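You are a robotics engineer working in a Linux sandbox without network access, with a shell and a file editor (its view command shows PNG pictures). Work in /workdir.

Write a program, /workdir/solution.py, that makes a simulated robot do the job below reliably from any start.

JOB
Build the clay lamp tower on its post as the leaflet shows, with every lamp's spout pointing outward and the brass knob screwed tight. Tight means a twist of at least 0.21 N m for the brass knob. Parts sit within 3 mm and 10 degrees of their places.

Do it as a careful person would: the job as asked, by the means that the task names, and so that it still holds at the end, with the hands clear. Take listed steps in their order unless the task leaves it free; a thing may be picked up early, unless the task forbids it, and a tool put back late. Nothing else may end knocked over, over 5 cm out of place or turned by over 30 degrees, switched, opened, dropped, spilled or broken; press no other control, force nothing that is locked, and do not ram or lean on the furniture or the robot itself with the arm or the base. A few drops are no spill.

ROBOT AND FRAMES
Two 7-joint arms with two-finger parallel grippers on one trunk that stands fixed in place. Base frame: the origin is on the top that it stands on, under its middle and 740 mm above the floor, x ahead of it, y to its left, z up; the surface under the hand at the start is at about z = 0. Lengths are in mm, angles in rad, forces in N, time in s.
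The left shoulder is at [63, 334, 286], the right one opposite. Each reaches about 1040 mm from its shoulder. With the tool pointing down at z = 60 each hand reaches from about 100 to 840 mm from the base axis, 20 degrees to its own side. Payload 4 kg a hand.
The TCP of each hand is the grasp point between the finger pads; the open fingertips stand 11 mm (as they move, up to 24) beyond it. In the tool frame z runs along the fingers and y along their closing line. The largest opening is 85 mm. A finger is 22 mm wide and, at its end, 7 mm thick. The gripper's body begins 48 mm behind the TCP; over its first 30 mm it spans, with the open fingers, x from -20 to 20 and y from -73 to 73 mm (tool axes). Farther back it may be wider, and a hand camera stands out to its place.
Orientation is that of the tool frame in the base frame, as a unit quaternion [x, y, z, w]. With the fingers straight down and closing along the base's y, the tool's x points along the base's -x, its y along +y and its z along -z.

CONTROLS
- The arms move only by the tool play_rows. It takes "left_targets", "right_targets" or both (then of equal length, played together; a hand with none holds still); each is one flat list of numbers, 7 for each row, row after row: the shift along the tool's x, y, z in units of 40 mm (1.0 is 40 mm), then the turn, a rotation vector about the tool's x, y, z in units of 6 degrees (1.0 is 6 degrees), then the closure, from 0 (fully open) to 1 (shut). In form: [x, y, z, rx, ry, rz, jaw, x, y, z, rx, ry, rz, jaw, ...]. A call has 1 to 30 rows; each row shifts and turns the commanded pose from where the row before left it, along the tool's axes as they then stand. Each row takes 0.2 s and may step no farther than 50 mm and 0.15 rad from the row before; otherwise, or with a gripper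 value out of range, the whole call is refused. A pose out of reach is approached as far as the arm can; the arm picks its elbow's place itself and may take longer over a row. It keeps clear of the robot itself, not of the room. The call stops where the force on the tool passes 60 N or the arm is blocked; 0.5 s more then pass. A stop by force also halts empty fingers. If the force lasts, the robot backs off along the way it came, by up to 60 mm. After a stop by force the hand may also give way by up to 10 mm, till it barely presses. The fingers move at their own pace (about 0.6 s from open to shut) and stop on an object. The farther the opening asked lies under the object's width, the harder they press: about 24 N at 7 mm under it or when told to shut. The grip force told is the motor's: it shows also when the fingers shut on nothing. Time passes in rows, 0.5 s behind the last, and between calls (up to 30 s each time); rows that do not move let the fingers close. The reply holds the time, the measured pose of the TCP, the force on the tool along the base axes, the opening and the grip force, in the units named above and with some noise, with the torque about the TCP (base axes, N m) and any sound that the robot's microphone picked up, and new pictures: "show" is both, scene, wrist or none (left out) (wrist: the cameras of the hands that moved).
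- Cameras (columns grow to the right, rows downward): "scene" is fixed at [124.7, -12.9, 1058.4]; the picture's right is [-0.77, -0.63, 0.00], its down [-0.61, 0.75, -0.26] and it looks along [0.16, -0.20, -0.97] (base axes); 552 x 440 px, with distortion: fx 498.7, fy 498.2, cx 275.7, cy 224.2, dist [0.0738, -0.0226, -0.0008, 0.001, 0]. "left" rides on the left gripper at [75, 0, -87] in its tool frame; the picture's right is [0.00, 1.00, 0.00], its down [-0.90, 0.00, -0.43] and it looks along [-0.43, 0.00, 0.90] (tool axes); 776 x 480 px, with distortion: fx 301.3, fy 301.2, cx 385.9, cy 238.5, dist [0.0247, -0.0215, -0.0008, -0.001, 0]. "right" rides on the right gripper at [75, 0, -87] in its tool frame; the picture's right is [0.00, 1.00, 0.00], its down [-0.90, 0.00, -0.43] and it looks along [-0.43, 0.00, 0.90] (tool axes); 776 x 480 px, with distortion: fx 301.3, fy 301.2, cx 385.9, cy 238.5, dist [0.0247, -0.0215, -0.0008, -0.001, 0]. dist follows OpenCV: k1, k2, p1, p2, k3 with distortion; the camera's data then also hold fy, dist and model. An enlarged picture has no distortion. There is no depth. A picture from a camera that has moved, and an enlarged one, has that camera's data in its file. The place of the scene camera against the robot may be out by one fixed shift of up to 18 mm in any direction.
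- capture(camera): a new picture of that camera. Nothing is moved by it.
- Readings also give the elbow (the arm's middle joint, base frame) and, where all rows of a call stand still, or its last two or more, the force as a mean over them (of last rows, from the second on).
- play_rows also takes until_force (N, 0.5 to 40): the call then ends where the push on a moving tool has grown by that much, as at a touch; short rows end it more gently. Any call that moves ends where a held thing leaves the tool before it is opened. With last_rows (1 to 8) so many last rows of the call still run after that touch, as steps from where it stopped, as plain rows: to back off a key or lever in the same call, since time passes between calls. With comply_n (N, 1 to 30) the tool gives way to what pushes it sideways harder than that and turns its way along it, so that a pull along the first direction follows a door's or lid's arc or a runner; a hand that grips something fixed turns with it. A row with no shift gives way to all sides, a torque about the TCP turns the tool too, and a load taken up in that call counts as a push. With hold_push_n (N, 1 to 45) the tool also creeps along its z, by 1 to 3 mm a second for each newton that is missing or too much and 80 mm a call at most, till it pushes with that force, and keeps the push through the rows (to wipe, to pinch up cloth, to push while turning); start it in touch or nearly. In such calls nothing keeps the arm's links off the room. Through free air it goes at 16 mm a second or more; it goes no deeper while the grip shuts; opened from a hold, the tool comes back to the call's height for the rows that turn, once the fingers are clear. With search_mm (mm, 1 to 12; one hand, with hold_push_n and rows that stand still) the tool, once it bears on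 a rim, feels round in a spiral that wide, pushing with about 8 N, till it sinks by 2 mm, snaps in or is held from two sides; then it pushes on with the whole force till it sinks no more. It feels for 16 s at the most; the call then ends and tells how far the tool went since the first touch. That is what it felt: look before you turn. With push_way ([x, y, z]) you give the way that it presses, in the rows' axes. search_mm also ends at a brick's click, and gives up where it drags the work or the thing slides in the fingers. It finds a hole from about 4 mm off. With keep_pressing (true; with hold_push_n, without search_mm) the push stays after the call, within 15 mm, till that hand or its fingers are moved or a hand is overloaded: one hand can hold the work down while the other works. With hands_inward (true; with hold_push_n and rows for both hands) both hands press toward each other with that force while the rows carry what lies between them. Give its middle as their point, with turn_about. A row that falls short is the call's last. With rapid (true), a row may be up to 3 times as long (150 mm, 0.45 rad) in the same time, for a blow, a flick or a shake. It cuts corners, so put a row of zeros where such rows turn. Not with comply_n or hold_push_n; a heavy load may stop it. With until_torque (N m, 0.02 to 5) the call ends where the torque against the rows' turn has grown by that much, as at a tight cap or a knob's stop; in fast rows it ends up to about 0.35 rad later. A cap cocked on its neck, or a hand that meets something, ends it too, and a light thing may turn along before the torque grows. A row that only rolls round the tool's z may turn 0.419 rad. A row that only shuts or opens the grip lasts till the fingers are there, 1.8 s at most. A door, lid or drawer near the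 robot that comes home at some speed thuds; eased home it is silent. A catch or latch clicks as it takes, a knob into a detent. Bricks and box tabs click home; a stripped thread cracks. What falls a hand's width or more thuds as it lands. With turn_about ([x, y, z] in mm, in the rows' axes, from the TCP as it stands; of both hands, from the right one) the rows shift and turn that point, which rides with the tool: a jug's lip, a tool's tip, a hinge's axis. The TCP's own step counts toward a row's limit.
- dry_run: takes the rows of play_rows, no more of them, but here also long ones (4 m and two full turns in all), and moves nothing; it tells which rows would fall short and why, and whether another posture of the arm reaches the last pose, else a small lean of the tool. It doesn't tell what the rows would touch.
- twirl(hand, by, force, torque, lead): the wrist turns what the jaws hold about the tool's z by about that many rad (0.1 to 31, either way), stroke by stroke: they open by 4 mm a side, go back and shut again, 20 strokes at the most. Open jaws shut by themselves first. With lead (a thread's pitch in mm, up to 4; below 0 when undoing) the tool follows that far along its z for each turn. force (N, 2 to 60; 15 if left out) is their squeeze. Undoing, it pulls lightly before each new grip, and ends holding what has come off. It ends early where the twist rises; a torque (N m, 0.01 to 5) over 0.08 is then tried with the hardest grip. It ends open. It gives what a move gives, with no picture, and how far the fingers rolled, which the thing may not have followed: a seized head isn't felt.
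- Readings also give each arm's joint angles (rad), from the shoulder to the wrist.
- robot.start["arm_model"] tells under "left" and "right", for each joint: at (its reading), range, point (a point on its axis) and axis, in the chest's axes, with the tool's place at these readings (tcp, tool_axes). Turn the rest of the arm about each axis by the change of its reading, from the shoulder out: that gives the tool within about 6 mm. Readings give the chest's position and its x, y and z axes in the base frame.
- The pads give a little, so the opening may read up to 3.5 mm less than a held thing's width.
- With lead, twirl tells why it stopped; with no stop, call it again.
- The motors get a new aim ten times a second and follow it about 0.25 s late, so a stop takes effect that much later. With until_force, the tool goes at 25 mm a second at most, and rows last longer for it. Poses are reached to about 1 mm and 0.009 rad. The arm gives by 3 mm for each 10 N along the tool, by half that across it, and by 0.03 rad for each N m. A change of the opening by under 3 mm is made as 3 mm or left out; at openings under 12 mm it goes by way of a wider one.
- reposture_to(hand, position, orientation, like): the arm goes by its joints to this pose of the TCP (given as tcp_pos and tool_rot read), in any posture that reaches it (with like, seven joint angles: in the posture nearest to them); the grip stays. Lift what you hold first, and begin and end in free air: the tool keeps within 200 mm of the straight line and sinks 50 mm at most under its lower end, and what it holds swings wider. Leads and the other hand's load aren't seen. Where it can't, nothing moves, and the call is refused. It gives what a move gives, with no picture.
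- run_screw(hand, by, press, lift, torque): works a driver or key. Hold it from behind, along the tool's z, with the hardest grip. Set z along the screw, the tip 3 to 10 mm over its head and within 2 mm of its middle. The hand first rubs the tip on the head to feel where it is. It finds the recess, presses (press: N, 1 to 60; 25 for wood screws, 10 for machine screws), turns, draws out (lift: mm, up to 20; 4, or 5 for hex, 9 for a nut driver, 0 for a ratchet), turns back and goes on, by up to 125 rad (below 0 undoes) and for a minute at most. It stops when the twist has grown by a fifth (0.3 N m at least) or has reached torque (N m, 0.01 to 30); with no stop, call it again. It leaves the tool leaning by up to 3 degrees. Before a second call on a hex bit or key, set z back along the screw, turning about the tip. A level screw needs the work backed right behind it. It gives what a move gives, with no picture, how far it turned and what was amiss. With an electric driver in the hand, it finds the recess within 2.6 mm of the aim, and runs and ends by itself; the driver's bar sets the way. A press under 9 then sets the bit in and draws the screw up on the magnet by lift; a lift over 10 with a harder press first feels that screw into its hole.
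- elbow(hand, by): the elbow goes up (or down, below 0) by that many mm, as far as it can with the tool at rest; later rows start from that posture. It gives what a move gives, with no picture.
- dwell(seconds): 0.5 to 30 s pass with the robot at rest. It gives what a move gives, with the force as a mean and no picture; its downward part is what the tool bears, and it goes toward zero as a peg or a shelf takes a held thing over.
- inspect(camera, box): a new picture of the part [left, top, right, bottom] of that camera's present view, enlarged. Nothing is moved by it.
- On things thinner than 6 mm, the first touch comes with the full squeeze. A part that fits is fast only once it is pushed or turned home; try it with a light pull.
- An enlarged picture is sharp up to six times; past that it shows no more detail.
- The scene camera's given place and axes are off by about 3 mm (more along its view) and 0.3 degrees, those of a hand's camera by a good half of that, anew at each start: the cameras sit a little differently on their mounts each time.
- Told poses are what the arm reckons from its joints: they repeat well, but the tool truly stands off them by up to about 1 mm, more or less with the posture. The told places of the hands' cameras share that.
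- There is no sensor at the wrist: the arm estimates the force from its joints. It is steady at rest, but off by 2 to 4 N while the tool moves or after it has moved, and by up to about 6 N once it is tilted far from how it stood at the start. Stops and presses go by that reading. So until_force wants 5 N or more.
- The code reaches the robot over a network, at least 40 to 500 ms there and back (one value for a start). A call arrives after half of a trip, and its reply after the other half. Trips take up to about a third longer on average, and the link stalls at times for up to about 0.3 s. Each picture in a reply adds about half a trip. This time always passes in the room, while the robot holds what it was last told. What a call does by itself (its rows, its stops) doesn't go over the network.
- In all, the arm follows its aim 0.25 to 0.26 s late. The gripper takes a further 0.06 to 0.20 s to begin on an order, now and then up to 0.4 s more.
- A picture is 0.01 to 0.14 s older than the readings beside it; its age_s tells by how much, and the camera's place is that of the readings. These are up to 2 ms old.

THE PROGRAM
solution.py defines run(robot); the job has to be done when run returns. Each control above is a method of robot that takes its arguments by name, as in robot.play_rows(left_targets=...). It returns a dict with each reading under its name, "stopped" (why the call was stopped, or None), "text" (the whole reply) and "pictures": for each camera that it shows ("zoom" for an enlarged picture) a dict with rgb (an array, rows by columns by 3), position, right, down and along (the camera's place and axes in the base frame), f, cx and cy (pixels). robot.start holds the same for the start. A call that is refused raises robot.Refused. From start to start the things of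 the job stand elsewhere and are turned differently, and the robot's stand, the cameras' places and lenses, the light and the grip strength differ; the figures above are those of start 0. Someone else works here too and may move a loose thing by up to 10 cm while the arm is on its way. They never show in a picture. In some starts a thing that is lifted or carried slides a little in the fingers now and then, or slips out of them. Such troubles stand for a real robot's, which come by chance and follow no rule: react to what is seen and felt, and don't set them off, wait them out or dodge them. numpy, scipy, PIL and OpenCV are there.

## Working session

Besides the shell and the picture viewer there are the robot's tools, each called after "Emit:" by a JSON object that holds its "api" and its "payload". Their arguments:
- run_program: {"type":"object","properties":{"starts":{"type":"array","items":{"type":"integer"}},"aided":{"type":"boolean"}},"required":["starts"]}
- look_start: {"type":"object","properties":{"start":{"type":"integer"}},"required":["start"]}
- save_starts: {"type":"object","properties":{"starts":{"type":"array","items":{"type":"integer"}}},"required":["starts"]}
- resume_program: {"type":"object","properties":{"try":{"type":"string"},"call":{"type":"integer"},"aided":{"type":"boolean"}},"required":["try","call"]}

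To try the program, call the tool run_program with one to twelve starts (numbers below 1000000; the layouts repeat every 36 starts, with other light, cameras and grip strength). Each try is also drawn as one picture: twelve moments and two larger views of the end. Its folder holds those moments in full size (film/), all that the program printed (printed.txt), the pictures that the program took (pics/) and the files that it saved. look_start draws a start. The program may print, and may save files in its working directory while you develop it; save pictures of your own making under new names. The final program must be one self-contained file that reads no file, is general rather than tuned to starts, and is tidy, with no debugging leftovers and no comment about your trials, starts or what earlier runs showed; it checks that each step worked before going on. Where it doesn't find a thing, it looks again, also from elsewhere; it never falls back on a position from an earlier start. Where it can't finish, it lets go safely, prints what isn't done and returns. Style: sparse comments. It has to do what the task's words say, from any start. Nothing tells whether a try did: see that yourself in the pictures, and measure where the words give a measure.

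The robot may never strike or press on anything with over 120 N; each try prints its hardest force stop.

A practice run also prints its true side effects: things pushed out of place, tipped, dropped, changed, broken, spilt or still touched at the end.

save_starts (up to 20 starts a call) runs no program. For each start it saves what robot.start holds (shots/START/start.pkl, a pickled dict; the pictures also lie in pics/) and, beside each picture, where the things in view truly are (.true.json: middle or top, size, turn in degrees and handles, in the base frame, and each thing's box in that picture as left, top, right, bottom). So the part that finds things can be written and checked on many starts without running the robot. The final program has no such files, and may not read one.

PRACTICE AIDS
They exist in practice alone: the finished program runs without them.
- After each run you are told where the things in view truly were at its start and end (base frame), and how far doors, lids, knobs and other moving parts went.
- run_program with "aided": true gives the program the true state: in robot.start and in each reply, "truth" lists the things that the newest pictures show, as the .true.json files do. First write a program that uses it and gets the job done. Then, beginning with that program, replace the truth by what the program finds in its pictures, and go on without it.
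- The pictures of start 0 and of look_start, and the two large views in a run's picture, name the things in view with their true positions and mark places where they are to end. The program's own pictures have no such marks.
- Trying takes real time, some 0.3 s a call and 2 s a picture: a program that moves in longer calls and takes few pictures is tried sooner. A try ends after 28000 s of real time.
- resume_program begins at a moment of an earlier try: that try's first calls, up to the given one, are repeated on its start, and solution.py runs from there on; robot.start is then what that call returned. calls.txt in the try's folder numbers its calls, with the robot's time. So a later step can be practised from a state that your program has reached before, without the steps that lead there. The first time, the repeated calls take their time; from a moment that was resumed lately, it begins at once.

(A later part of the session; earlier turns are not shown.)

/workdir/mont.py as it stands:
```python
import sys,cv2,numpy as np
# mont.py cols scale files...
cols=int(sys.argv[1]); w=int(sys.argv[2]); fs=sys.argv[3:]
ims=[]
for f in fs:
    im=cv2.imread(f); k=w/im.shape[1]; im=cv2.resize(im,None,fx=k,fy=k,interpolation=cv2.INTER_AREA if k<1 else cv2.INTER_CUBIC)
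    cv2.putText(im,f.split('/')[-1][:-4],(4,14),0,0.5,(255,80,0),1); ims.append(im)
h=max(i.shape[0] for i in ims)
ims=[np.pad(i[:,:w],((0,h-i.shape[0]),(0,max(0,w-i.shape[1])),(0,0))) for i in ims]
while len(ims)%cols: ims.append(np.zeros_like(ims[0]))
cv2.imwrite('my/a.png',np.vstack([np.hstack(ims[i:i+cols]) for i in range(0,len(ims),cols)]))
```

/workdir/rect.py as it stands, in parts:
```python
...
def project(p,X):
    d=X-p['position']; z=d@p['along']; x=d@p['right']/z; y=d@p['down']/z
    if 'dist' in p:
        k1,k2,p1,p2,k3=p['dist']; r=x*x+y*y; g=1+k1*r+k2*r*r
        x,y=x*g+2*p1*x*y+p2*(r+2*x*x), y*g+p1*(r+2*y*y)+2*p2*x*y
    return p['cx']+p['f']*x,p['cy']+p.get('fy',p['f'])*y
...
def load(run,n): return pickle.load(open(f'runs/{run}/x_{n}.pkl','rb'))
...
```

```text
truly, at the end (base frame, mm): lamp tower foot middle [247.0, 112.0, 97.0], turned -175.0 degrees; short bead middle [419.0, 160.0, 14.0], turned -31.0 degrees; wide tier middle [333.0, 395.0, 28.0], turned -45.0 degrees; red oil lamp middle [189.0, 259.0, 25.0], turned -75.0 degrees; red oil lamp middle [184.0, 341.0, 25.0], turned -110.0 degrees; red oil lamp middle [188.0, 420.0, 25.0], turned -60.0 degrees; red oil lamp middle [279.0, 256.0, 25.0], turned -100.0 degrees; tall bead middle [362.0, -7.0, 35.0], turned -85.0 degrees; narrow tier middle [385.0, -207.0, 28.0], turned -164.0 degrees; yellow oil lamp middle [170.0, -32.0, 25.0], turned -32.0 degrees; yellow oil lamp middle [184.0, -118.0, 25.0], turned -110.0 degrees; yellow oil lamp middle [153.0, -202.0, 25.0], turned -36.0 degrees; yellow oil lamp middle [282.0, -53.0, 25.0], turned 82.0 degrees; brass knob middle [154.0, -274.0, 27.0], turned -96.0 degrees; narrow tier board middle [288.0, -139.0, 6.0], turned -90.0 degrees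; wide tier board middle [288.0, 360.0, 6.0], turned -90.0 degrees
left 0 [-0.07 -5.27] True [0.1 0.2 0.2] [ 0.2   0.03  0.26  0.   -0.05  0.01  0.07] [ 0.74   0.22   0.813  1.564 -0.155  1.48  -3.061]
right 0 [-0.02 -5.91] True [-0.3 -0.1  0.2] [-0.05 -0.   -0.06  0.    0.01 -0.   -0.01] [ 0.204  0.178  0.129  1.555 -0.028  1.456  3.068]
left 1 [-0.15 -0.06] True [-0.5  0.2  0.7] [ 0.18 -0.03  0.14  0.    0.04  0.01 -0.05] [ 0.824 -0.206  0.799  2.04   0.152  1.25   3.063]
right 0 [ 0.01 -5.66] True [-0.8  0.2 -0.2] [-0.02  0.   -0.02  0.    0.    0.   -0.01] [ 0.538  0.044 -0.126  1.874  0.007  1.225  2.471]
left 0 [ 0.07 -3.12] True [-0.2  0.1  0.3] [-0.01 -0.   -0.01  0.   -0.   -0.    0.  ] [ 0.44  -0.316  0.391  2.154  0.021  1.272  1.499]
left 0 [ 0.38 -1.73] True [-0.5  0.   0.4] [-0.  0.  0. -0. -0.  0.  0.] [ 2.000e-03 -3.000e-01  1.340e-01  2.154e+00  3.700e-02  1.286e+00
  1.130e-01]
right 0 [ 0.57 -4.03] True [ 0.1 -0.2  0.3] [-0.02  0.   -0.01 -0.   -0.    0.01  0.  ] [ 0.59  -0.042 -0.213  1.962 -0.089  1.154  0.801]
right 0 [ 0.54 -2.41] True [-0.7 -0.3  0.3] [-0.01  0.   -0.01 -0.    0.    0.   -0.  ] [ 0.496 -0.079 -0.298  1.988 -0.023  1.232 -0.787]

start 16: the program ran to its end; ended at 50 s after 21 calls; force stops 0; side effects: none; picture: runs/008_start16/film.png
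truly, at the start (base frame, mm): lamp tower foot middle [375.0, -182.0, 97.0], turned -92.0 degrees; short bead middle [486.0, -45.0, 26.0], turned -90.0 degrees; wide tier middle [400.0, 114.0, 28.0], turned -99.0 degrees; red oil lamp middle [235.0, -53.0, 18.0], turned 82.0 degrees; red oil lamp middle [230.0, 94.0, 13.0], turned -100.0 degrees; red oil lamp middle [247.0, 200.0, 25.0], turned 168.0 degrees; red oil lamp middle [341.0, -57.0, 25.0], turned -111.0 degrees; tall bead middle [406.0, -313.0, 35.0], turned -122.0 degrees; narrow tier middle [456.0, -530.0, 28.0], turned -170.0 degrees; yellow oil lamp middle [282.0, -335.0, 25.0], turned -77.0 degrees; yellow oil lamp middle [274.0, -412.0, 25.0], turned -112.0 degrees; yellow oil lamp middle [275.0, -498.0, 25.0], turned -62.0 degrees; yellow oil lamp middle [442.0, -403.0, 25.0], turned -23.0 degrees; brass knob middle [271.0, -573.0, 27.0], turned -14.0 degrees; wide tier board middle [386.0, 59.0, 6.0], turned -90.0 degrees; leaflet middle [651.0, -175.0, 133.0], turned -88.0 degrees
truly, at the end (base frame, mm): lamp tower foot middle [375.0, -182.0, 97.0], turned -92.0 degrees; short bead middle [486.0, -45.0, 26.0], turned -90.0 degrees; wide tier middle [400.0, 114.0, 28.0], turned -99.0 degrees; red oil lamp middle [235.0, -53.0, 18.0], turned 82.0 degrees; red oil lamp middle [230.0, 94.0, 13.0], turned -100.0 degrees; red oil lamp middle [247.0, 200.0, 25.0], turned 168.0 degrees; red oil lamp middle [341.0, -57.0, 25.0], turned -111.0 degrees; tall bead middle [406.0, -313.0, 35.0], turned -122.0 degrees; narrow tier middle [456.0, -530.0, 28.0], turned -170.0 degrees; yellow oil lamp middle [282.0, -335.0, 25.0], turned -77.0 degrees; yellow oil lamp middle [274.0, -412.0, 25.0], turned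 -112.0 degrees; yellow oil lamp middle [275.0, -498.0, 25.0], turned -62.0 degrees; yellow oil lamp middle [442.0, -403.0, 25.0], turned -23.0 degrees; brass knob middle [271.0, -573.0, 27.0], turned -14.0 degrees; narrow tier board middle [377.0, -437.0, 6.0], turned -92.0 degrees; wide tier board middle [386.0, 59.0, 6.0], turned -90.0 degrees
right 1 [-0.03  0.07] True [-0.5  0.   0.1] [-0.03 -0.   -0.03  0.    0.   -0.    0.  ] [-0.159  0.197 -0.318  1.543  0.051  1.457  2.983]
left 1 [-0.01  0.3 ] True [ 0.2 -0.6  1. ] [ 0.01  0.04  0.06 -0.   -0.04  0.02  0.04] [ 1.1    0.461  1.522  1.573 -0.436  1.593 -2.717]
right 0 [-0.31 -5.93] True [ 0.  -0.3 -0.1] [-0.6   0.16 -0.85 -0.02  0.29  0.05 -0.29] [-1.026  0.382 -1.047  1.648  0.335  1.307  3.067]
left 1 [-0.05  0.49] True [-0.5 -0.1  0.2] [ 0.   -0.    0.    0.01 -0.   -0.01  0.  ] [6.090e-01 3.680e-01 2.000e-03 1.456e+00 0.000e+00 1.314e+00 2.536e+00]
left 0 [ 0.58 -3.69] True [-0.5 -0.8  0.6] [-0.    0.   -0.01 -0.    0.   -0.   -0.01] [ 0.89   0.276  0.239  1.597 -0.152  1.216  0.955]
left 0 [ 0.77 -2.37] True [-0.5 -0.5  0.6] [-0.    0.   -0.01 -0.    0.    0.01 -0.  ] [ 1.108  0.258  0.518  1.641 -0.133  1.281 -0.567]
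right 0 [ 0.05 -3.67] True [-0.2  1.1 -0.6] [-0.03  0.   -0.04  0.    0.   -0.   -0.01] [-1.009  0.134 -0.808  1.826 -0.002  1.243  1.772]
right 0 [ 0.69 -2.68] True [-0.7  0.6 -0.7] [ 0.04 -0.    0.04  0.   -0.01 -0.   -0.  ] [-0.855  0.089 -0.572  1.843  0.051  1.225  0.262]

start 22: the program ran to its end; ended at 24 s after 18 calls; force stops 0; side effects: none; picture: runs/008_start22/film.png
truly, at the start (base frame, mm): lamp tower foot middle [398.0, 110.0, 97.0], turned -90.0 degrees; short bead middle [518.0, 205.0, 19.0], turned -129.0 degrees; wide tier middle [441.0, 462.0, 28.0], turned -90.0 degrees; red oil lamp middle [300.0, 252.0, 25.0], turned -169.0 degrees; red oil lamp middle [284.0, 341.0, 25.0], turned -110.0 degrees; red oil lamp middle [235.0, 473.0, 16.0], turned -172.0 degrees; red oil lamp middle [415.0, 265.0, 25.0], turned -140.0 degrees; tall bead middle [374.0, -196.0, 35.0], turned -26.0 degrees; narrow tier middle [500.0, -199.0, 28.0], turned -168.0 degrees; yellow oil lamp middle [255.0, -14.0, 25.0], turned 49.0 degrees; yellow oil lamp middle [284.0, -119.0, 25.0], turned -110.0 degrees; yellow oil lamp middle [470.0, -29.0, 25.0], turned -57.0 degrees; yellow oil lamp middle [379.0, -34.0, 25.0], turned -100.0 degrees; brass knob middle [388.0, -265.0, 27.0], turned 113.0 degrees; wide tier board middle [388.0, 360.0, 6.0], turned -90.0 degrees; narrow tier board middle [388.0, -140.0, 6.0], turned -90.0 degrees
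truly, at the end (base frame, mm): lamp tower foot middle [398.0, 110.0, 97.0], turned -90.0 degrees; short bead middle [518.0, 205.0, 19.0], turned -129.0 degrees; wide tier middle [441.0, 462.0, 28.0], turned -90.0 degrees; red oil lamp middle [300.0, 252.0, 25.0], turned -169.0 degrees; red oil lamp middle [284.0, 341.0, 25.0], turned -110.0 degrees; red oil lamp middle [235.0, 473.0, 16.0], turned -172.0 degrees; red oil lamp middle [415.0, 265.0, 25.0], turned -140.0 degrees; tall bead middle [374.0, -196.0, 35.0], turned -26.0 degrees; narrow tier middle [500.0, -199.0, 28.0], turned -168.0 degrees; yellow oil lamp middle [255.0, -14.0, 25.0], turned 49.0 degrees; yellow oil lamp middle [284.0, -119.0, 25.0], turned -110.0 degrees; yellow oil lamp middle [470.0, -29.0, 25.0], turned -57.0 degrees; yellow oil lamp middle [379.0, -34.0, 25.0], turned -100.0 degrees; brass knob middle [388.0, -265.0, 27.0], turned 113.0 degrees; wide tier board middle [388.0, 360.0, 6.0], turned -90.0 degrees; narrow tier board middle [388.0, -140.0, 6.0], turned -90.0 degrees
left 0 [ 0.21 -4.64] True [-0.1 -0.5 -0.3] [ 0.   -0.   -0.01  0.    0.01 -0.   -0.01] [ 1.051  0.351  1.323  1.576 -0.321  1.529 -2.852]
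right 0 [-0.02 -5.85] True [-0.2  0.4  0.5] [-0.01 -0.   -0.01  0.    0.   -0.   -0.  ] [ 0.222  0.178  0.15   1.553 -0.031  1.457  3.072]
left 0 [ 0.22 -0.21] True [-0.2  0.1 -0.3] [-0.01 -0.   -0.01 -0.   -0.    0.    0.  ] [ 0.789  0.414  1.25   1.667 -0.403  1.36  -2.616]
right 0 [-0.   -5.52] True [ 0.3 -0.3  0.8] [-0.02 -0.   -0.03 -0.    0.01  0.   -0.01] [ 0.459  0.333  0.024  1.506 -0.009  1.302  2.705]
left 0 [ 0.49 -3.22] True [-0.3 -0.7  0.1] [-0.02 -0.   -0.03 -0.    0.01  0.   -0.01] [ 0.707  0.129  0.935  1.833 -0.005  1.211 -1.34 ]
left 0 [ 0.68 -2.22] True [-0.5 -0.1  0.1] [-0.04 -0.   -0.05 -0.    0.01  0.   -0.01] [ 0.553  0.079  0.705  1.852 -0.051  1.234  0.168]
right 0 [ 0.41 -3.96] True [-0.5 -0.4  0.5] [-0.03 -0.   -0.05 -0.    0.02 -0.   -0.02] [ 0.686  0.22   0.192  1.67  -0.134  1.21   1.115]
right 0 [ 0.79 -2.6 ] True [-0.4 -0.3  0.7] [ 0.01 -0.    0.01 -0.   -0.    0.    0.  ] [ 0.883  0.194  0.44   1.71  -0.086  1.255 -0.422]

start 24: the program ran to its end; ended at 46 s after 20 calls; force stops 0; side effects: none; picture: runs/008_start24/film.png
truly, at the start (base frame, mm): lamp tower foot middle [232.0, 210.0, 97.0], turned 162.0 degrees; short bead middle [393.0, 258.0, 14.0], turned 56.0 degrees; wide tier middle [330.0, 500.0, 28.0], turned -46.0 degrees; red oil lamp middle [185.0, 365.0, 25.0], turned -76.0 degrees; red oil lamp middle [181.0, 448.0, 25.0], turned -111.0 degrees; red oil lamp middle [275.0, 361.0, 25.0], turned -101.0 degrees; tall bead middle [416.0, 34.0, 35.0], turned -85.0 degrees; narrow tier middle [303.0, -59.0, 28.0], turned -4.0 degrees; yellow oil lamp middle [246.0, 59.0, 25.0], turned 37.0 degrees; yellow oil lamp middle [181.0, -26.0, 25.0], turned -111.0 degrees; yellow oil lamp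 middle [183.0, -111.0, 25.0], turned -61.0 degrees; yellow oil lamp middle [455.0, -53.0, 12.0], turned 98.0 degrees; brass knob middle [170.0, -181.0, 27.0], turned -61.0 degrees; narrow tier board middle [284.0, -48.0, 6.0], turned -91.0 degrees; leaflet middle [573.0, 213.0, 133.0], turned -87.0 degrees; wide tier board middle [285.0, 465.0, 6.0], turned -91.0 degrees
truly, at the end (base frame, mm): lamp tower foot middle [232.0, 210.0, 97.0], turned 162.0 degrees; short bead middle [393.0, 258.0, 14.0], turned 56.0 degrees; wide tier middle [330.0, 500.0, 28.0], turned -46.0 degrees; red oil lamp middle [185.0, 365.0, 25.0], turned -76.0 degrees; red oil lamp middle [181.0, 448.0, 25.0], turned -111.0 degrees; red oil lamp middle [185.0, 527.0, 25.0], turned -61.0 degrees; red oil lamp middle [275.0, 361.0, 25.0], turned -101.0 degrees; tall bead middle [416.0, 34.0, 35.0], turned -85.0 degrees; narrow tier middle [303.0, -59.0, 28.0], turned -4.0 degrees; yellow oil lamp middle [246.0, 59.0, 25.0], turned 37.0 degrees; yellow oil lamp middle [181.0, -26.0, 25.0], turned -111.0 degrees; yellow oil lamp middle [183.0, -111.0, 25.0], turned -61.0 degrees; yellow oil lamp middle [455.0, -53.0, 12.0], turned 98.0 degrees; brass knob middle [170.0, -181.0, 27.0], turned -61.0 degrees; narrow tier board middle [284.0, -48.0, 6.0], turned -91.0 degrees; wide tier board middle [285.0, 465.0, 6.0], turned -91.0 degrees
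left 0 [-0.16 -5.63] True [ 0.4 -0.4  0.3] [ 0.55  0.04  0.69  0.02 -0.13  0.01  0.15] [ 0.745  0.218  0.815  1.567 -0.154  1.475 -3.065]
right 1 [-0.02  0.39] True [0.  0.2 0.4] [-0.    0.04  0.04 -0.   -0.03  0.03  0.04] [ 1.101  0.534  1.625  1.573 -0.506  1.642 -2.623]
left 0 [ 0.01 -4.59] True [-0.1 -0.1 -0.2] [ 0.01  0.    0.01  0.    0.    0.   -0.  ] [ 0.559 -0.169  0.937  2.009  0.145  1.239 -2.817]
right 1 [-0.08  0.45] True [ 0.4  0.3 -0.3] [-0.04 -0.   -0.05 -0.    0.   -0.   -0.  ] [ 1.065  0.173  0.209  1.726 -0.042  1.244  2.299]
left 0 [ 0.29 -4.24] True [-0.2 -0.3 -0.2] [ 0. -0. -0.  0. -0. -0.  0.] [ 0.885 -0.579  0.932  2.105  0.559  1.436 -1.693]
left 0 [ 0.26 -2.64] True [-0.1  0.   0.3] [-0.01  0.   -0.    0.   -0.   -0.    0.01] [ 1.353 -0.958  0.754  2.122  0.611  1.777 -0.712]
right 0 [ 0.72 -3.72] True [ 0.2 -0.3  0.3] [ 0.    0.    0.01 -0.   -0.    0.    0.01] [ 1.309  0.113  0.302  1.805 -0.098  1.147  0.597]
right 0 [ 0.69 -2.17] True [0.3 0.2 0. ] [-0.06 -0.   -0.06 -0.    0.   -0.   -0.01] [ 1.379  0.08   0.351  1.838 -0.03   1.227 -1.023]

start 28: the program ran to its end; ended at 45 s after 20 calls; force stops 0; side effects: none; picture: runs/008_start28/film.png
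truly, at the start (base frame, mm): lamp tower foot middle [266.0, 212.0, 97.0], turned -101.0 degrees; short bead middle [388.0, 355.0, 26.0], turned -90.0 degrees; wide tier middle [333.0, 495.0, 28.0], turned -45.0 degrees; red oil lamp middle [189.0, 359.0, 25.0], turned -75.0 degrees; red oil lamp middle [184.0, 441.0, 25.0], turned -110.0 degrees; red oil lamp middle [279.0, 356.0, 25.0], turned -100.0 degrees; tall bead middle [421.0, 71.0, 35.0], turned -109.0 degrees; narrow tier middle [388.0, -92.0, 28.0], turned -81.0 degrees; yellow oil lamp middle [189.0, 59.0, 25.0], turned -75.0 degrees; yellow oil lamp middle [157.0, -18.0, 25.0], turned 170.0 degrees; yellow oil lamp middle [188.0, -104.0, 25.0], turned -60.0 degrees; yellow oil lamp middle [278.0, 36.0, 25.0], turned -131.0 degrees; brass knob middle [129.0, -222.0, 11.0], turned 159.0 degrees; narrow tier board middle [288.0, -40.0, 6.0], turned -90.0 degrees; leaflet middle [575.0, 233.0, 133.0], turned -91.0 degrees; wide tier board middle [288.0, 460.0, 6.0], turned -90.0 degrees
truly, at the end (base frame, mm): lamp tower foot middle [266.0, 212.0, 97.0], turned -101.0 degrees; short bead middle [388.0, 355.0, 26.0], turned -90.0 degrees; wide tier middle [333.0, 495.0, 28.0], turned -45.0 degrees; red oil lamp middle [189.0, 359.0, 25.0], turned -75.0 degrees; red oil lamp middle [184.0, 441.0, 25.0], turned -110.0 degrees; red oil lamp middle [137.0, 551.0, 18.0], turned 135.0 degrees; red oil lamp middle [279.0, 356.0, 25.0], turned -100.0 degrees; tall bead middle [421.0, 71.0, 35.0], turned -109.0 degrees; narrow tier middle [388.0, -92.0, 28.0], turned -81.0 degrees; yellow oil lamp middle [189.0, 59.0, 25.0], turned -75.0 degrees; yellow oil lamp middle [157.0, -18.0, 25.0], turned 170.0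 degrees; yellow oil lamp middle [188.0, -104.0, 25.0], turned -60.0 degrees; yellow oil lamp middle [278.0, 36.0, 25.0], turned -131.0 degrees; brass knob middle [129.0, -222.0, 11.0], turned 159.0 degrees; narrow tier board middle [288.0, -40.0, 6.0], turned -90.0 degrees; wide tier board middle [288.0, 460.0, 6.0], turned -90.0 degrees
left 1 [-0.11  0.16] True [-0.4  0.6  0.4] [ 0.02 -0.01  0.03  0.   -0.01 -0.    0.02] [-0.365  0.229 -0.588  1.532  0.115  1.466  2.915]
right 0 [-0.02 -5.74] True [-0.5 -0.2  0.6] [-0.07 -0.   -0.08 -0.    0.01 -0.   -0.01] [ 0.18   0.178  0.099  1.552 -0.024  1.457  3.067]
left 1 [-0.55  0.37] True [0.  0.8 1.4] [ 0.03 -0.    0.03 -0.    0.    0.   -0.  ] [-3.370e-01 -2.000e-03  1.310e-01  1.916e+00  2.000e-03  1.225e+00
 -2.679e+00]
right 0 [ 0.02 -5.13] True [-0.4  0.8 -0.1] [-0.03  0.   -0.04 -0.    0.01  0.   -0.01] [ 0.691  0.239 -0.18   1.644  0.047  1.264  2.262]
left 0 [ 0.45 -4.23] True [-0.2  1.   1.3] [ 0.    0.    0.   -0.01 -0.    0.01  0.01] [-0.326 -0.12   0.25   2.026  0.122  1.182 -1.038]
left 0 [ 0.47 -2.59] True [-0.2  0.8  1.5] [-0.08  0.   -0.06 -0.01 -0.02  0.01  0.03] [-0.197 -0.166  0.342  2.053  0.054  1.246  0.52 ]
right 0 [ 0.78 -3.51] True [-0.1  0.1 -0.1] [-0.03  0.   -0.04 -0.    0.01  0.   -0.01] [ 0.913  0.166 -0.066  1.74  -0.049  1.157  0.613]
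right 0 [ 0.75 -2.13] True [-0.2  0.1  0.2] [ 0.04 -0.    0.04 -0.   -0.01  0.    0.  ] [ 1.098  0.127  0.141  1.778 -0.021  1.236 -0.956]

start 31: the program ran to its end; ended at 28 s after 18 calls; force stops 0; side effects: none; picture: runs/008_start31/film.png
truly, at the start (base frame, mm): lamp tower foot middle [363.0, 114.0, 97.0], turned -88.0 degrees; short bead middle [488.0, 255.0, 26.0], turned -90.0 degrees; wide tier middle [433.0, 395.0, 28.0], turned -45.0 degrees; red oil lamp middle [289.0, 259.0, 25.0], turned -75.0 degrees; red oil lamp middle [237.0, 343.0, 19.0], turned 84.0 degrees; red oil lamp middle [235.0, 425.0, 14.0], turned 173.0 degrees; red oil lamp middle [379.0, 256.0, 25.0], turned -100.0 degrees; tall bead middle [503.0, -76.0, 35.0], turned 101.0 degrees; narrow tier middle [488.0, -218.0, 28.0], turned -55.0 degrees; yellow oil lamp middle [278.0, -30.0, 25.0], turned -78.0 degrees; yellow oil lamp middle [269.0, -107.0, 25.0], turned -113.0 degrees; yellow oil lamp middle [356.0, -160.0, 25.0], turned 118.0 degrees; yellow oil lamp middle [372.0, -44.0, 25.0], turned 163.0 degrees; brass knob middle [363.0, -254.0, 27.0], turned 176.0 degrees; wide tier board middle [388.0, 360.0, 6.0], turned -90.0 degrees; narrow tier board middle [372.0, -133.0, 6.0], turned -93.0 degrees
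truly, at the end (base frame, mm): lamp tower foot middle [363.0, 114.0, 97.0], turned -88.0 degrees; short bead middle [488.0, 255.0, 26.0], turned -90.0 degrees; wide tier middle [433.0, 395.0, 28.0], turned -45.0 degrees; red oil lamp middle [289.0, 259.0, 25.0], turned -75.0 degrees; red oil lamp middle [237.0, 343.0, 19.0], turned 84.0 degrees; red oil lamp middle [235.0, 425.0, 14.0], turned 173.0 degrees; red oil lamp middle [379.0, 256.0, 25.0], turned -100.0 degrees; tall bead middle [503.0, -76.0, 35.0], turned 101.0 degrees; narrow tier middle [488.0, -218.0, 28.0], turned -55.0 degrees; yellow oil lamp middle [278.0, -30.0, 25.0], turned -78.0 degrees; yellow oil lamp middle [269.0, -107.0, 25.0], turned -113.0 degrees; yellow oil lamp middle [356.0, -160.0, 25.0], turned 118.0 degrees; yellow oil lamp middle [372.0, -44.0, 25.0], turned 163.0 degrees; brass knob middle [363.0, -254.0, 27.0], turned 176.0 degrees; narrow tier board middle [372.0, -133.0, 6.0], turned -93.0 degrees; wide tier board middle [388.0, 360.0, 6.0], turned -90.0 degrees
left 0 [ 0.22 -4.79] True [ 0.1 -0.7 -0.2] [-0.   -0.   -0.01  0.    0.   -0.   -0.01] [ 1.052  0.358  1.337  1.576 -0.333  1.532 -2.845]
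right 0 [ 0.12 -5.08] True [-0.7  0.   0.1] [-0.01 -0.   -0.01  0.    0.   -0.   -0.  ] [-0.309  0.22  -0.515  1.534  0.098  1.464  2.929]
left 0 [ 0.22 -4.58] True [-0.5 -0.1 -0.1] [ 0.01  0.    0.02  0.   -0.01  0.    0.01] [ 0.92   0.328  1.351  1.772 -0.337  1.312 -2.634]
right 0 [ 0.15 -0.49] True [-0.4  0.2  0.1] [-0.   -0.   -0.    0.    0.   -0.   -0.01] [ 0.051  0.323 -0.597  1.588  0.188  1.288  2.459]
left 0 [ 0.47 -3.05] True [ 0.3 -0.4  0. ] [-0.04  0.   -0.03 -0.   -0.    0.    0.01] [ 0.902  0.007  1.073  1.92   0.099  1.204 -1.431]
left 0 [ 0.59 -3.14] True [ 0.6 -0.4 -0.1] [ 0.04 -0.    0.04 -0.    0.   -0.   -0.  ] [ 1.031 -0.056  1.119  1.944  0.056  1.223  0.07 ]
right 0 [ 0.65 -3.27] True [-0.5  0.1  0.6] [-0.    0.   -0.01 -0.    0.    0.   -0.01] [ 0.264  0.185 -0.389  1.73  -0.009  1.183  0.925]
right 0 [ 0.76 -2.28] True [-0.4 -0.1  0.8] [-0.   -0.   -0.   -0.    0.    0.   -0.01] [ 0.41   0.136 -0.195  1.77   0.028  1.237 -0.62 ]

start 33: the program ran to its end; ended at 32 s after 19 calls; force stops 0; side effects: none; picture: runs/008_start33/film.png
truly, at the start (base frame, mm): lamp tower foot middle [395.0, -202.0, 97.0], turned -176.0 degrees; short bead middle [464.0, -44.0, 26.0], turned -91.0 degrees; wide tier middle [427.0, 114.0, 28.0], turned 178.0 degrees; red oil lamp middle [265.0, -36.0, 25.0], turned -76.0 degrees; red oil lamp middle [269.0, 218.0, 15.0], turned -138.0 degrees; red oil lamp middle [266.0, 125.0, 25.0], turned -61.0 degrees; red oil lamp middle [355.0, -41.0, 25.0], turned -101.0 degrees; tall bead middle [512.0, -412.0, 35.0], turned -13.0 degrees; narrow tier middle [467.0, -526.0, 28.0], turned 106.0 degrees; yellow oil lamp middle [289.0, -341.0, 25.0], turned -75.0 degrees; yellow oil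 lamp middle [284.0, -419.0, 25.0], turned -110.0 degrees; yellow oil lamp middle [232.0, -489.0, 13.0], turned -86.0 degrees; yellow oil lamp middle [419.0, -363.0, 25.0], turned 70.0 degrees; brass knob middle [300.0, -605.0, 21.0], turned -78.0 degrees; narrow tier board middle [388.0, -440.0, 6.0], turned -90.0 degrees; leaflet middle [652.0, -113.0, 133.0], turned -91.0 degrees
truly, at the end (base frame, mm): lamp tower foot middle [395.0, -202.0, 97.0], turned -176.0 degrees; short bead middle [464.0, -44.0, 26.0], turned -91.0 degrees; wide tier middle [427.0, 114.0, 28.0], turned 178.0 degrees; red oil lamp middle [265.0, -36.0, 25.0], turned -76.0 degrees; red oil lamp middle [269.0, 218.0, 15.0], turned -138.0 degrees; red oil lamp middle [266.0, 125.0, 25.0], turned -61.0 degrees; red oil lamp middle [355.0, -41.0, 25.0], turned -101.0 degrees; tall bead middle [512.0, -412.0, 35.0], turned -13.0 degrees; narrow tier middle [467.0, -526.0, 28.0], turned 106.0 degrees; yellow oil lamp middle [289.0, -341.0, 25.0], turned -75.0 degrees; yellow oil lamp middle [284.0, -419.0, 25.0], turned -110.0 degrees; yellow oil lamp middle [232.0, -489.0, 13.0], turned -86.0 degrees; yellow oil lamp middle [419.0, -363.0, 25.0], turned 70.0 degrees; brass knob middle [300.0, -605.0, 21.0], turned -78.0 degrees; narrow tier board middle [388.0, -440.0, 6.0], turned -90.0 degrees; wide tier board middle [366.0, 63.0, 6.0], turned -91.0 degrees
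right 1 [-0.1   0.19] True [-0.5  0.5 -0.2] [-0.   -0.    0.    0.   -0.01 -0.    0.  ] [-0.461  0.25  -0.724  1.532  0.15   1.468  2.871]
left 0 [ 0.19 -0.07] True [-0.1 -0.5  0.1] [-0. -0. -0.  0. -0. -0. -0.] [-0.464  0.253 -0.73   1.531  0.152  1.47   2.864]
right 0 [-0.19 -5.52] True [-0.6  0.1  0. ] [-0.24  0.11 -0.4  -0.01  0.19  0.05 -0.18] [-0.998  0.449 -1.033  1.573  0.389  1.344  3.061]
left 0 [ 0.22 -0.57] True [-0.4 -0.7  0.2] [-0.  0. -0. -0. -0.  0. -0.] [ 0.195  0.536 -0.721  1.33   0.346  1.403  2.238]
left 0 [ 0.64 -3.17] True [ 0.2 -0.2  0.2] [-0. -0. -0.  0.  0. -0. -0.] [ 0.428  0.374 -0.414  1.491  0.082  1.23   0.738]
left 0 [ 0.75 -1.77] True [-0.1 -0.3  0. ] [-0.  0. -0. -0.  0.  0. -0.] [ 0.648  0.316 -0.089  1.536  0.028  1.293 -0.74 ]
right 0 [ 0.05 -3.77] True [-0.8  0.4 -0.4] [-0.02 -0.   -0.02  0.01  0.   -0.   -0.  ] [-0.962  0.197 -0.754  1.761  0.038  1.255  1.775]
right 0 [ 0.76 -2.62] True [-0.2  0.7  0.1] [ 0.03 -0.    0.03 -0.   -0.    0.    0.  ] [-0.77   0.148 -0.469  1.773  0.072  1.239  0.279]

start 34: the program ran to its end; ended at 58 s after 22 calls; force stops 0; side effects: none; picture: runs/008_start34/film.png
truly, at the start (base frame, mm): lamp tower foot middle [385.0, -247.0, 97.0], turned -171.0 degrees; short bead middle [438.0, -95.0, 26.0], turned -90.0 degrees; wide tier middle [383.0, 45.0, 28.0], turned -45.0 degrees; red oil lamp middle [184.0, -111.0, 14.0], turned -17.0 degrees; red oil lamp middle [234.0, -9.0, 25.0], turned -110.0 degrees; red oil lamp middle [198.0, 106.0, 25.0], turned -109.0 degrees; red oil lamp middle [329.0, -94.0, 25.0], turned -100.0 degrees; tall bead middle [438.0, -385.0, 35.0], turned -90.0 degrees; narrow tier middle [408.0, -510.0, 28.0], turned -163.0 degrees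; yellow oil lamp middle [239.0, -391.0, 25.0], turned -75.0 degrees; yellow oil lamp middle [271.0, -494.0, 25.0], turned 173.0 degrees; yellow oil lamp middle [199.0, -560.0, 25.0], turned -163.0 degrees; yellow oil lamp middle [329.0, -384.0, 25.0], turned -100.0 degrees; brass knob middle [292.0, -665.0, 15.0], turned 141.0 degrees; leaflet middle [619.0, -183.0, 133.0], turned -92.0 degrees; narrow tier board middle [338.0, -490.0, 6.0], turned -90.0 degrees
truly, at the end (base frame, mm): lamp tower foot middle [385.0, -247.0, 97.0], turned -171.0 degrees; short bead middle [438.0, -95.0, 26.0], turned -90.0 degrees; wide tier middle [383.0, 45.0, 28.0], turned -45.0 degrees; red oil lamp middle [184.0, -111.0, 14.0], turned -17.0 degrees; red oil lamp middle [234.0, -9.0, 25.0], turned -110.0 degrees; red oil lamp middle [198.0, 106.0, 25.0], turned -109.0 degrees; red oil lamp middle [329.0, -94.0, 25.0], turned -100.0 degrees; tall bead middle [438.0, -385.0, 35.0], turned -90.0 degrees; narrow tier middle [408.0, -510.0, 28.0], turned -163.0 degrees; yellow oil lamp middle [239.0, -391.0, 25.0], turned -75.0 degrees; yellow oil lamp middle [271.0, -494.0, 25.0], turned 173.0 degrees; yellow oil lamp middle [199.0, -560.0, 25.0], turned -163.0 degrees; yellow oil lamp middle [329.0, -384.0, 25.0], turned -100.0 degrees; brass knob middle [292.0, -665.0, 15.0], turned 141.0 degrees; wide tier board middle [338.0, 10.0, 6.0], turned -90.0 degrees; narrow tier board middle [338.0, -490.0, 6.0], turned -90.0 degrees
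right 1 [-0.06  0.12] True [-0.5 -0.3  0.2] [ 0. -0.  0.  0.  0. -0. -0.] [-0.274  0.213 -0.473  1.538  0.091  1.463  2.936]
left 1 [0.03 0.24] True [ 0.6 -0.1  0.4] [ 0.01  0.02  0.04 -0.   -0.02  0.01  0.02] [ 1.077  0.4    1.421  1.573 -0.377  1.557 -2.789]
right 1 [-0.4   0.35] True [-0.3  0.  -0.2] [ 0.  0.  0. -0. -0.  0. -0.] [ 0.054  0.314  0.635  1.592 -0.19   1.302 -2.538]
left 1 [-0.24  0.46] True [ 0.7 -0.5 -1. ] [-0.  0. -0. -0. -0.  0. -0.] [ 0.611  0.497 -0.15   1.264  0.07   1.388  2.382]
left 0 [ 0.66 -3.41] True [ 0.3  0.  -0.3] [-0.    0.   -0.   -0.    0.   -0.   -0.01] [ 0.892  0.396  0.14   1.422 -0.133  1.26   0.838]
left 0 [ 0.71 -2.09] True [ 0.1  0.3 -0.2] [-0.01  0.   -0.01  0.    0.   -0.   -0.  ] [ 1.127  0.38   0.48   1.477 -0.178  1.33  -0.635]
right 0 [ 0.58 -3.39] True [-0.8  0.1  0.5] [ 0. -0.  0.  0.  0.  0. -0.] [-0.148  0.171  0.421  1.744  0.017  1.189 -1.016]
right 0 [ 0.76 -2.49] True [-1.3 -0.2  0.3] [-0. -0. -0. -0.  0.  0. -0.] [-0.293  0.138  0.227  1.768 -0.03   1.241  0.527]

start 35: the program ran to its end; ended at 24 s after 18 calls; force stops 0; side effects: none; picture: runs/008_start35/film.png
truly, at the start (base frame, mm): lamp tower foot middle [405.0, 12.0, 97.0], turned -90.0 degrees; short bead middle [552.0, 97.0, 20.0], turned 48.0 degrees; wide tier middle [433.0, 295.0, 28.0], turned -45.0 degrees; red oil lamp middle [289.0, 159.0, 25.0], turned -75.0 degrees; red oil lamp middle [241.0, 415.0, 13.0], turned -164.0 degrees; red oil lamp middle [288.0, 320.0, 25.0], turned -60.0 degrees; red oil lamp middle [379.0, 156.0, 25.0], turned -100.0 degrees; tall bead middle [493.0, -106.0, 35.0], turned 102.0 degrees; narrow tier middle [473.0, -307.0, 28.0], turned -160.0 degrees; yellow oil lamp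 middle [250.0, -100.0, 25.0], turned -140.0 degrees; yellow oil lamp middle [340.0, -271.0, 25.0], turned 65.0 degrees; yellow oil lamp middle [236.0, -315.0, 16.0], turned -51.0 degrees; yellow oil lamp middle [346.0, -132.0, 25.0], turned -177.0 degrees; brass knob middle [343.0, -355.0, 33.0], turned 90.0 degrees; narrow tier board middle [388.0, -240.0, 6.0], turned -90.0 degrees; wide tier board middle [388.0, 260.0, 6.0], turned -90.0 degrees
truly, at the end (base frame, mm): lamp tower foot middle [405.0, 12.0, 97.0], turned -90.0 degrees; short bead middle [552.0, 97.0, 20.0], turned 48.0 degrees; wide tier middle [433.0, 295.0, 28.0], turned -45.0 degrees; red oil lamp middle [289.0, 159.0, 25.0], turned -75.0 degrees; red oil lamp middle [241.0, 415.0, 13.0], turned -164.0 degrees; red oil lamp middle [288.0, 320.0, 25.0], turned -60.0 degrees; red oil lamp middle [379.0, 156.0, 25.0], turned -100.0 degrees; tall bead middle [493.0, -106.0, 35.0], turned 102.0 degrees; narrow tier middle [473.0, -307.0, 28.0], turned -160.0 degrees; yellow oil lamp middle [250.0, -100.0, 25.0], turned -140.0 degrees; yellow oil lamp middle [340.0, -271.0, 25.0], turned 65.0 degrees; yellow oil lamp middle [236.0, -315.0, 16.0], turned -51.0 degrees; yellow oil lamp middle [346.0, -132.0, 25.0], turned -177.0 degrees; brass knob middle [343.0, -355.0, 33.0], turned 90.0 degrees; narrow tier board middle [388.0, -240.0, 6.0], turned -90.0 degrees; wide tier board middle [388.0, 260.0, 6.0], turned -90.0 degrees
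right 0 [ 0.19 -4.93] True [-0.7 -0.4  0. ] [-0.   -0.01  0.    0.01 -0.   -0.01  0.  ] [-0.468  0.25  -0.73   1.534  0.154  1.466  2.866]
left 0 [ 0.12 -0.11] True [-0.1  0.3 -0.3] [-0. -0. -0.  0.  0. -0.  0.] [-0.297  0.22  -0.503  1.534  0.098  1.464  2.932]
left 0 [ 0.13 -5.23] True [ 0.6 -0.1 -0.5] [ 0.  0. -0. -0.  0.  0.  0.] [-0.215  0.312 -0.511  1.587  0.155  1.286  2.824]
right 0 [ 0.2  -0.24] True [-0.4  0.1 -0.4] [ 0.  0. -0. -0. -0.  0. -0.] [-0.297  0.365 -0.728  1.567  0.246  1.309  2.677]
left 0 [ 0.29 -3.73] True [-0.1 -0.2 -0.3] [-0.    0.   -0.    0.    0.    0.   -0.01] [-0.052  0.152 -0.312  1.766 -0.054  1.208  1.33 ]
left 0 [ 0.73 -2.85] True [-0.6 -0.2  0.6] [-0.   -0.    0.    0.   -0.01 -0.    0.01] [ 0.068  0.11  -0.14   1.799  0.012  1.23  -0.211]
right 0 [ 0.43 -3.43] True [-0.6 -0.3 -0.2] [ 0.    0.    0.01  0.   -0.    0.   -0.  ] [-0.129  0.182 -0.483  1.745 -0.014  1.204  1.223]
right 0 [ 0.75 -2.47] True [-0.8  0.2  0.1] [ 0.01 -0.    0.01  0.   -0.    0.    0.  ] [ 0.023  0.133 -0.272  1.78   0.035  1.236 -0.307]
```

```bash
cd /workdir; ls runs/008_start8/pics | head -30 | tr '\n' ' '; python3 mont.py 4 490 $(ls runs/008_start8/pics/00[1-9]*.png) $(for s in 0 5 15 16 22 24 28 31 33 34 35 ; do ls runs/008_start$s/pics/*_right.png | tail -1; done) $(ls runs/008_start28/pics/*_left.png | tail -1)
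```

```text
000_left.json 000_left.png 000_right.json 000_right.png 000_scene.json 000_scene.png 004_left.json 004_left.png 006_right.json 006_right.png 011_left.json 011_left.png 014_right.json 014_right.png 016_left.json 016_left.png 019_left.json 019_left.png 021_right.json 021_right.png 024_right.json 024_right.png 
```

View /workdir/my/a.png

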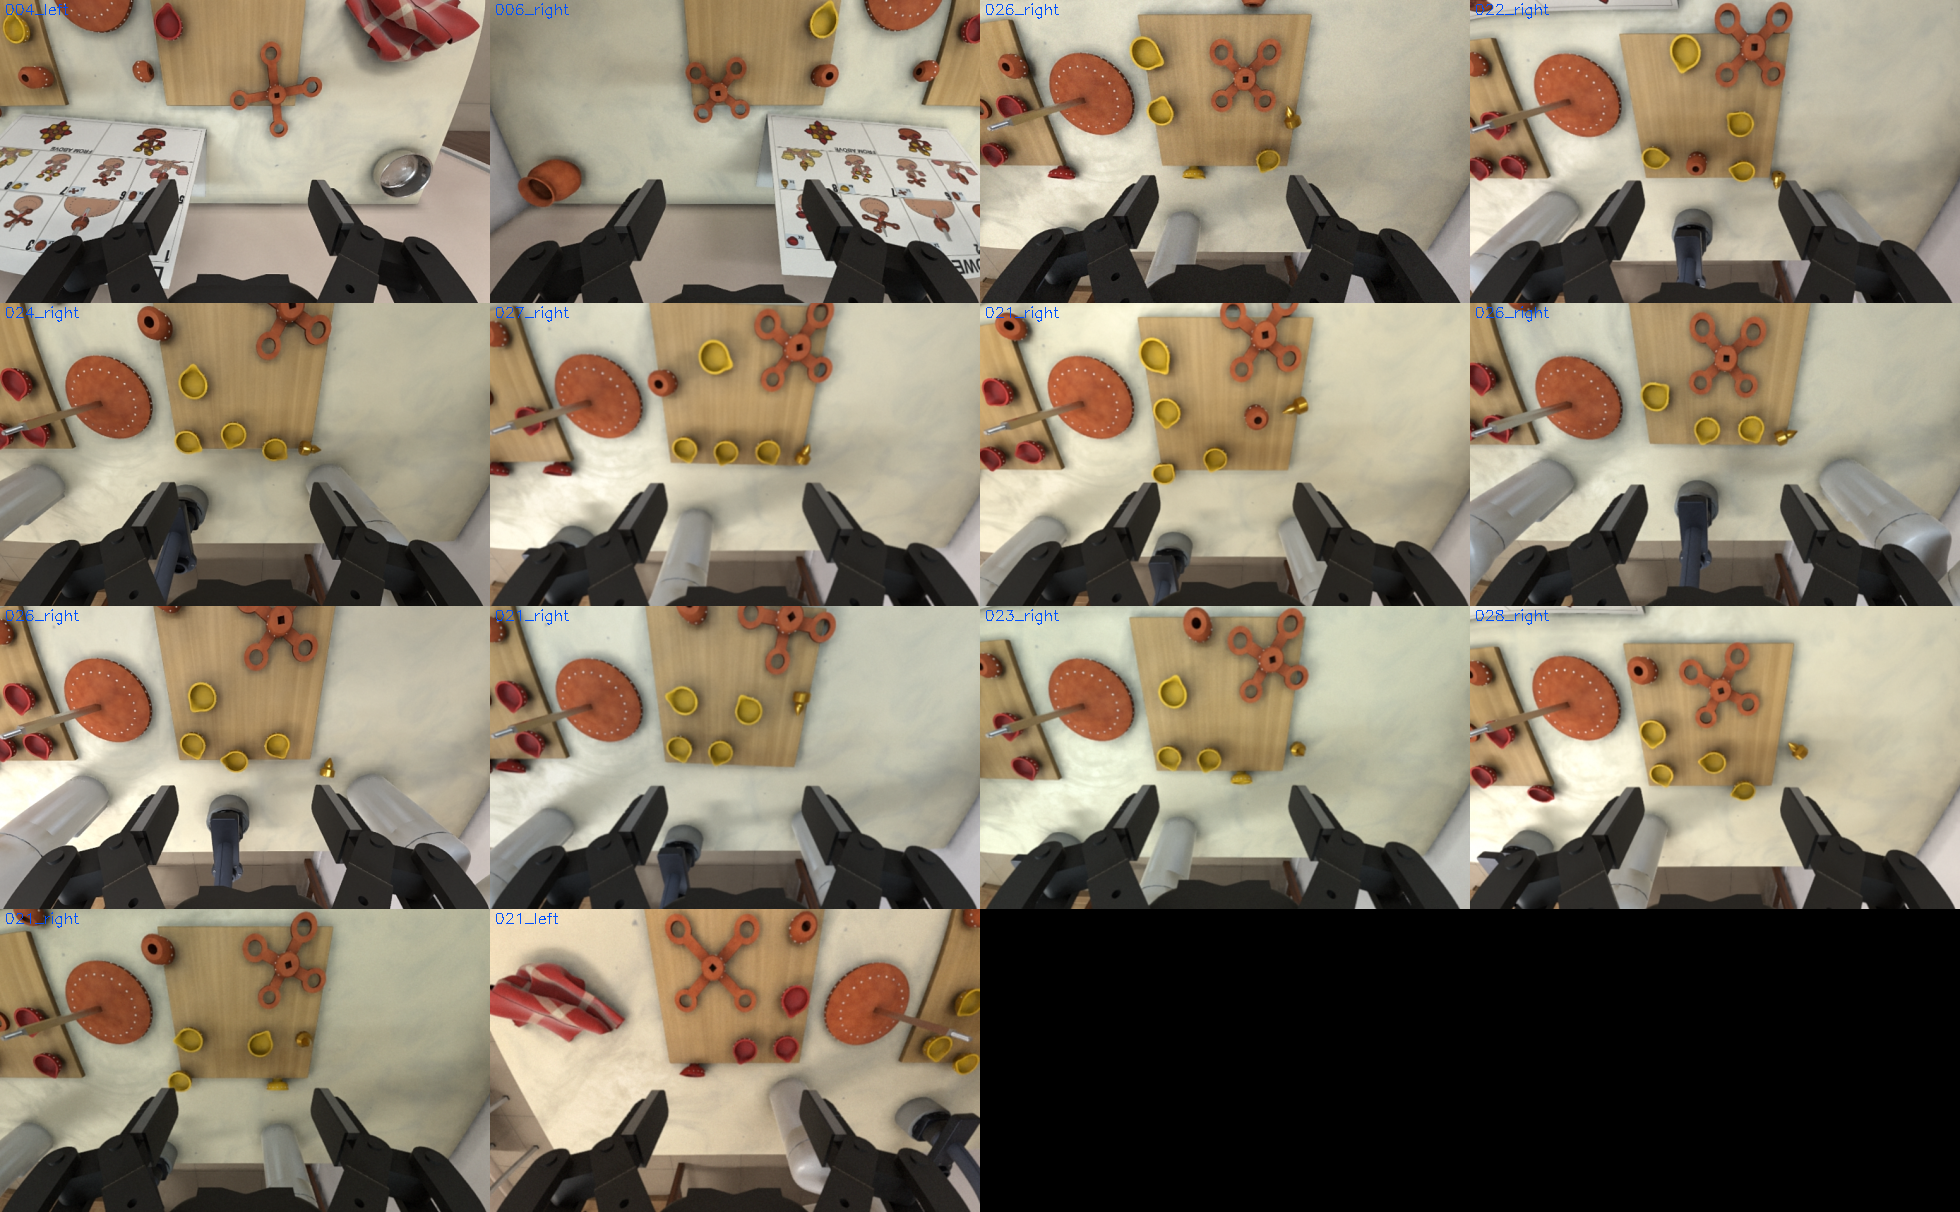

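```bash
cd /workdir; cat > dev/data.py <<'E'
import pickle,glob,cv2,json,numpy as np
def survey(d):
    ps=pickle.load(open(d+'/survey.pkl','rb'))
    fs=sorted(f for f in glob.glob(d+'/pics/*.png') if not f.split('/')[-1].startswith('000'))
    truth={}
    for p,f in zip(ps,fs):
        p['rgb']=cv2.imread(f)[:,:,::-1].copy()
        for t in p['truth']: truth[(t['name'],tuple(t['centre']))]=t
    return ps,list(truth.values())
E
cat > dev/col.py <<'E'
import sys; sys.path[:0]=['.','dev']
from data import *; from rect import project
from collections import defaultdict
im=np.full((800,1400,3),255,'u1'); cols={'red':(0,0,255),'yellow':(0,200,200),'brass':(255,0,0),'clay':(0,120,255),'wood':(0,160,0),'leaf':(0,0,0),'table':(200,0,200)}
S=defaultdict(list)
for d in sorted(glob.glob('runs/008_*')):
    ps,T=survey(d)
    for p in ps:
        rgb=cv2.GaussianBlur(p['rgb'].astype('f4'),(0,0),0.8); L=np.log(rgb+6)
        s=L[::4,::4].reshape(-1,3); sp=s.max(1)-s.min(1)
        top=L[:270:4,::4].reshape(-1,3); sp=top.max(1)-top.min(1)
        k=(sp<0.33)&(top[:,1]>np.log(90)); w=np.median(top[k]-top[k][:,1:2],0); lum=np.median(top[k][:,1])
        S['white'].append([w[0],-w[2],np.exp(lum),(p['rgb'].max(2)>=254).mean()])
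        L=L-w-lum
        def add(n,X):
            u,v=project(p,np.array(X,float)); ok=(u>0)&(u<775)&(v>0)&(v<265)
            c=L[v[ok].round().astype(int),u[ok].round().astype(int)]
            S[n]+=list(np.c_[c[:,0]-c[:,1],c[:,1]-c[:,2],c[:,0]])
        for t in p['truth']:
            n=t['name']; r=np.random.randn(40,3); r/=np.linalg.norm(r,axis=1)[:,None]
            if 'oil' in n: add(n.split()[0],t['centre']+r*9)
            elif 'knob' in n: add('brass',t['centre']+r*5)
            elif 'bead' in n: add('clay',t['centre']+r*10)
            elif 'foot' in n: add('clay',np.r_[t['centre'][:2],10]+r*[50,50,0])
            elif 'board' in n: add('wood',np.r_[t['centre'][:2],12]+r*[130,130,0])
for n in ('wood','red','yellow','brass','clay'):
    A=np.array(S[n]); print(n,len(A),np.percentile(A,[3,25,50,75,97],axis=0).T.round(2).tolist())
    for a,b,l in A[np.random.permutation(len(A))[:2500]]:
        cv2.circle(im,(int(100+a*350),int(650-b*300)),1,cols[n],-1)
        cv2.circle(im,(int(800+np.arctan2(b,a)*300),int(150-l*300)),1,cols[n],-1)
for g in np.arange(0,2.1,.25):
    cv2.putText(im,'%.2f'%g,(int(90+g*350),790),0,.4,(0,0,0)); cv2.putText(im,'%.2f'%g,(5,int(650-g*300)),0,.4,(0,0,0))
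print(np.percentile(S['white'],[0,10,50,90,100],axis=0).round(2))
cv2.imwrite('my/a.png',im)
E
python3 dev/col.py
```

```text
wood 3953 [[0.12, 0.15, 0.16, 0.19, 0.87], [-0.05, 0.21, 0.24, 0.27, 1.03], [-0.7, -0.33, -0.2, -0.11, 0.01]]
red 8101 [[-0.0, 0.79, 0.86, 0.93, 1.14], [-0.14, -0.11, -0.09, -0.02, 0.29], [-0.78, -0.52, -0.42, -0.33, 0.01]]
yellow 8482 [[0.13, 0.18, 0.19, 0.2, 0.28], [0.13, 0.85, 0.96, 1.12, 1.4], [-0.51, -0.26, -0.16, -0.09, 0.03]]
brass 1624 [[-0.02, 0.15, 0.26, 0.34, 0.54], [-0.01, 0.28, 0.85, 1.11, 1.53], [-0.65, -0.5, -0.37, -0.14, 0.14]]
clay 8031 [[0.47, 0.58, 0.61, 0.65, 0.83], [0.17, 0.29, 0.33, 0.36, 0.43], [-1.73, -0.38, -0.24, -0.17, -0.07]]
[[-7.0000e-02  2.0000e-02  1.5595e+02  0.0000e+00]
 [-1.0000e-02  9.0000e-02  1.7401e+02  0.0000e+00]
 [ 2.0000e-02  1.1000e-01  1.9439e+02  0.0000e+00]
 [ 5.0000e-02  1.4000e-01  2.1514e+02  1.0000e-02]
 [ 9.0000e-02  1.6000e-01  2.2552e+02  3.0000e-02]]
```

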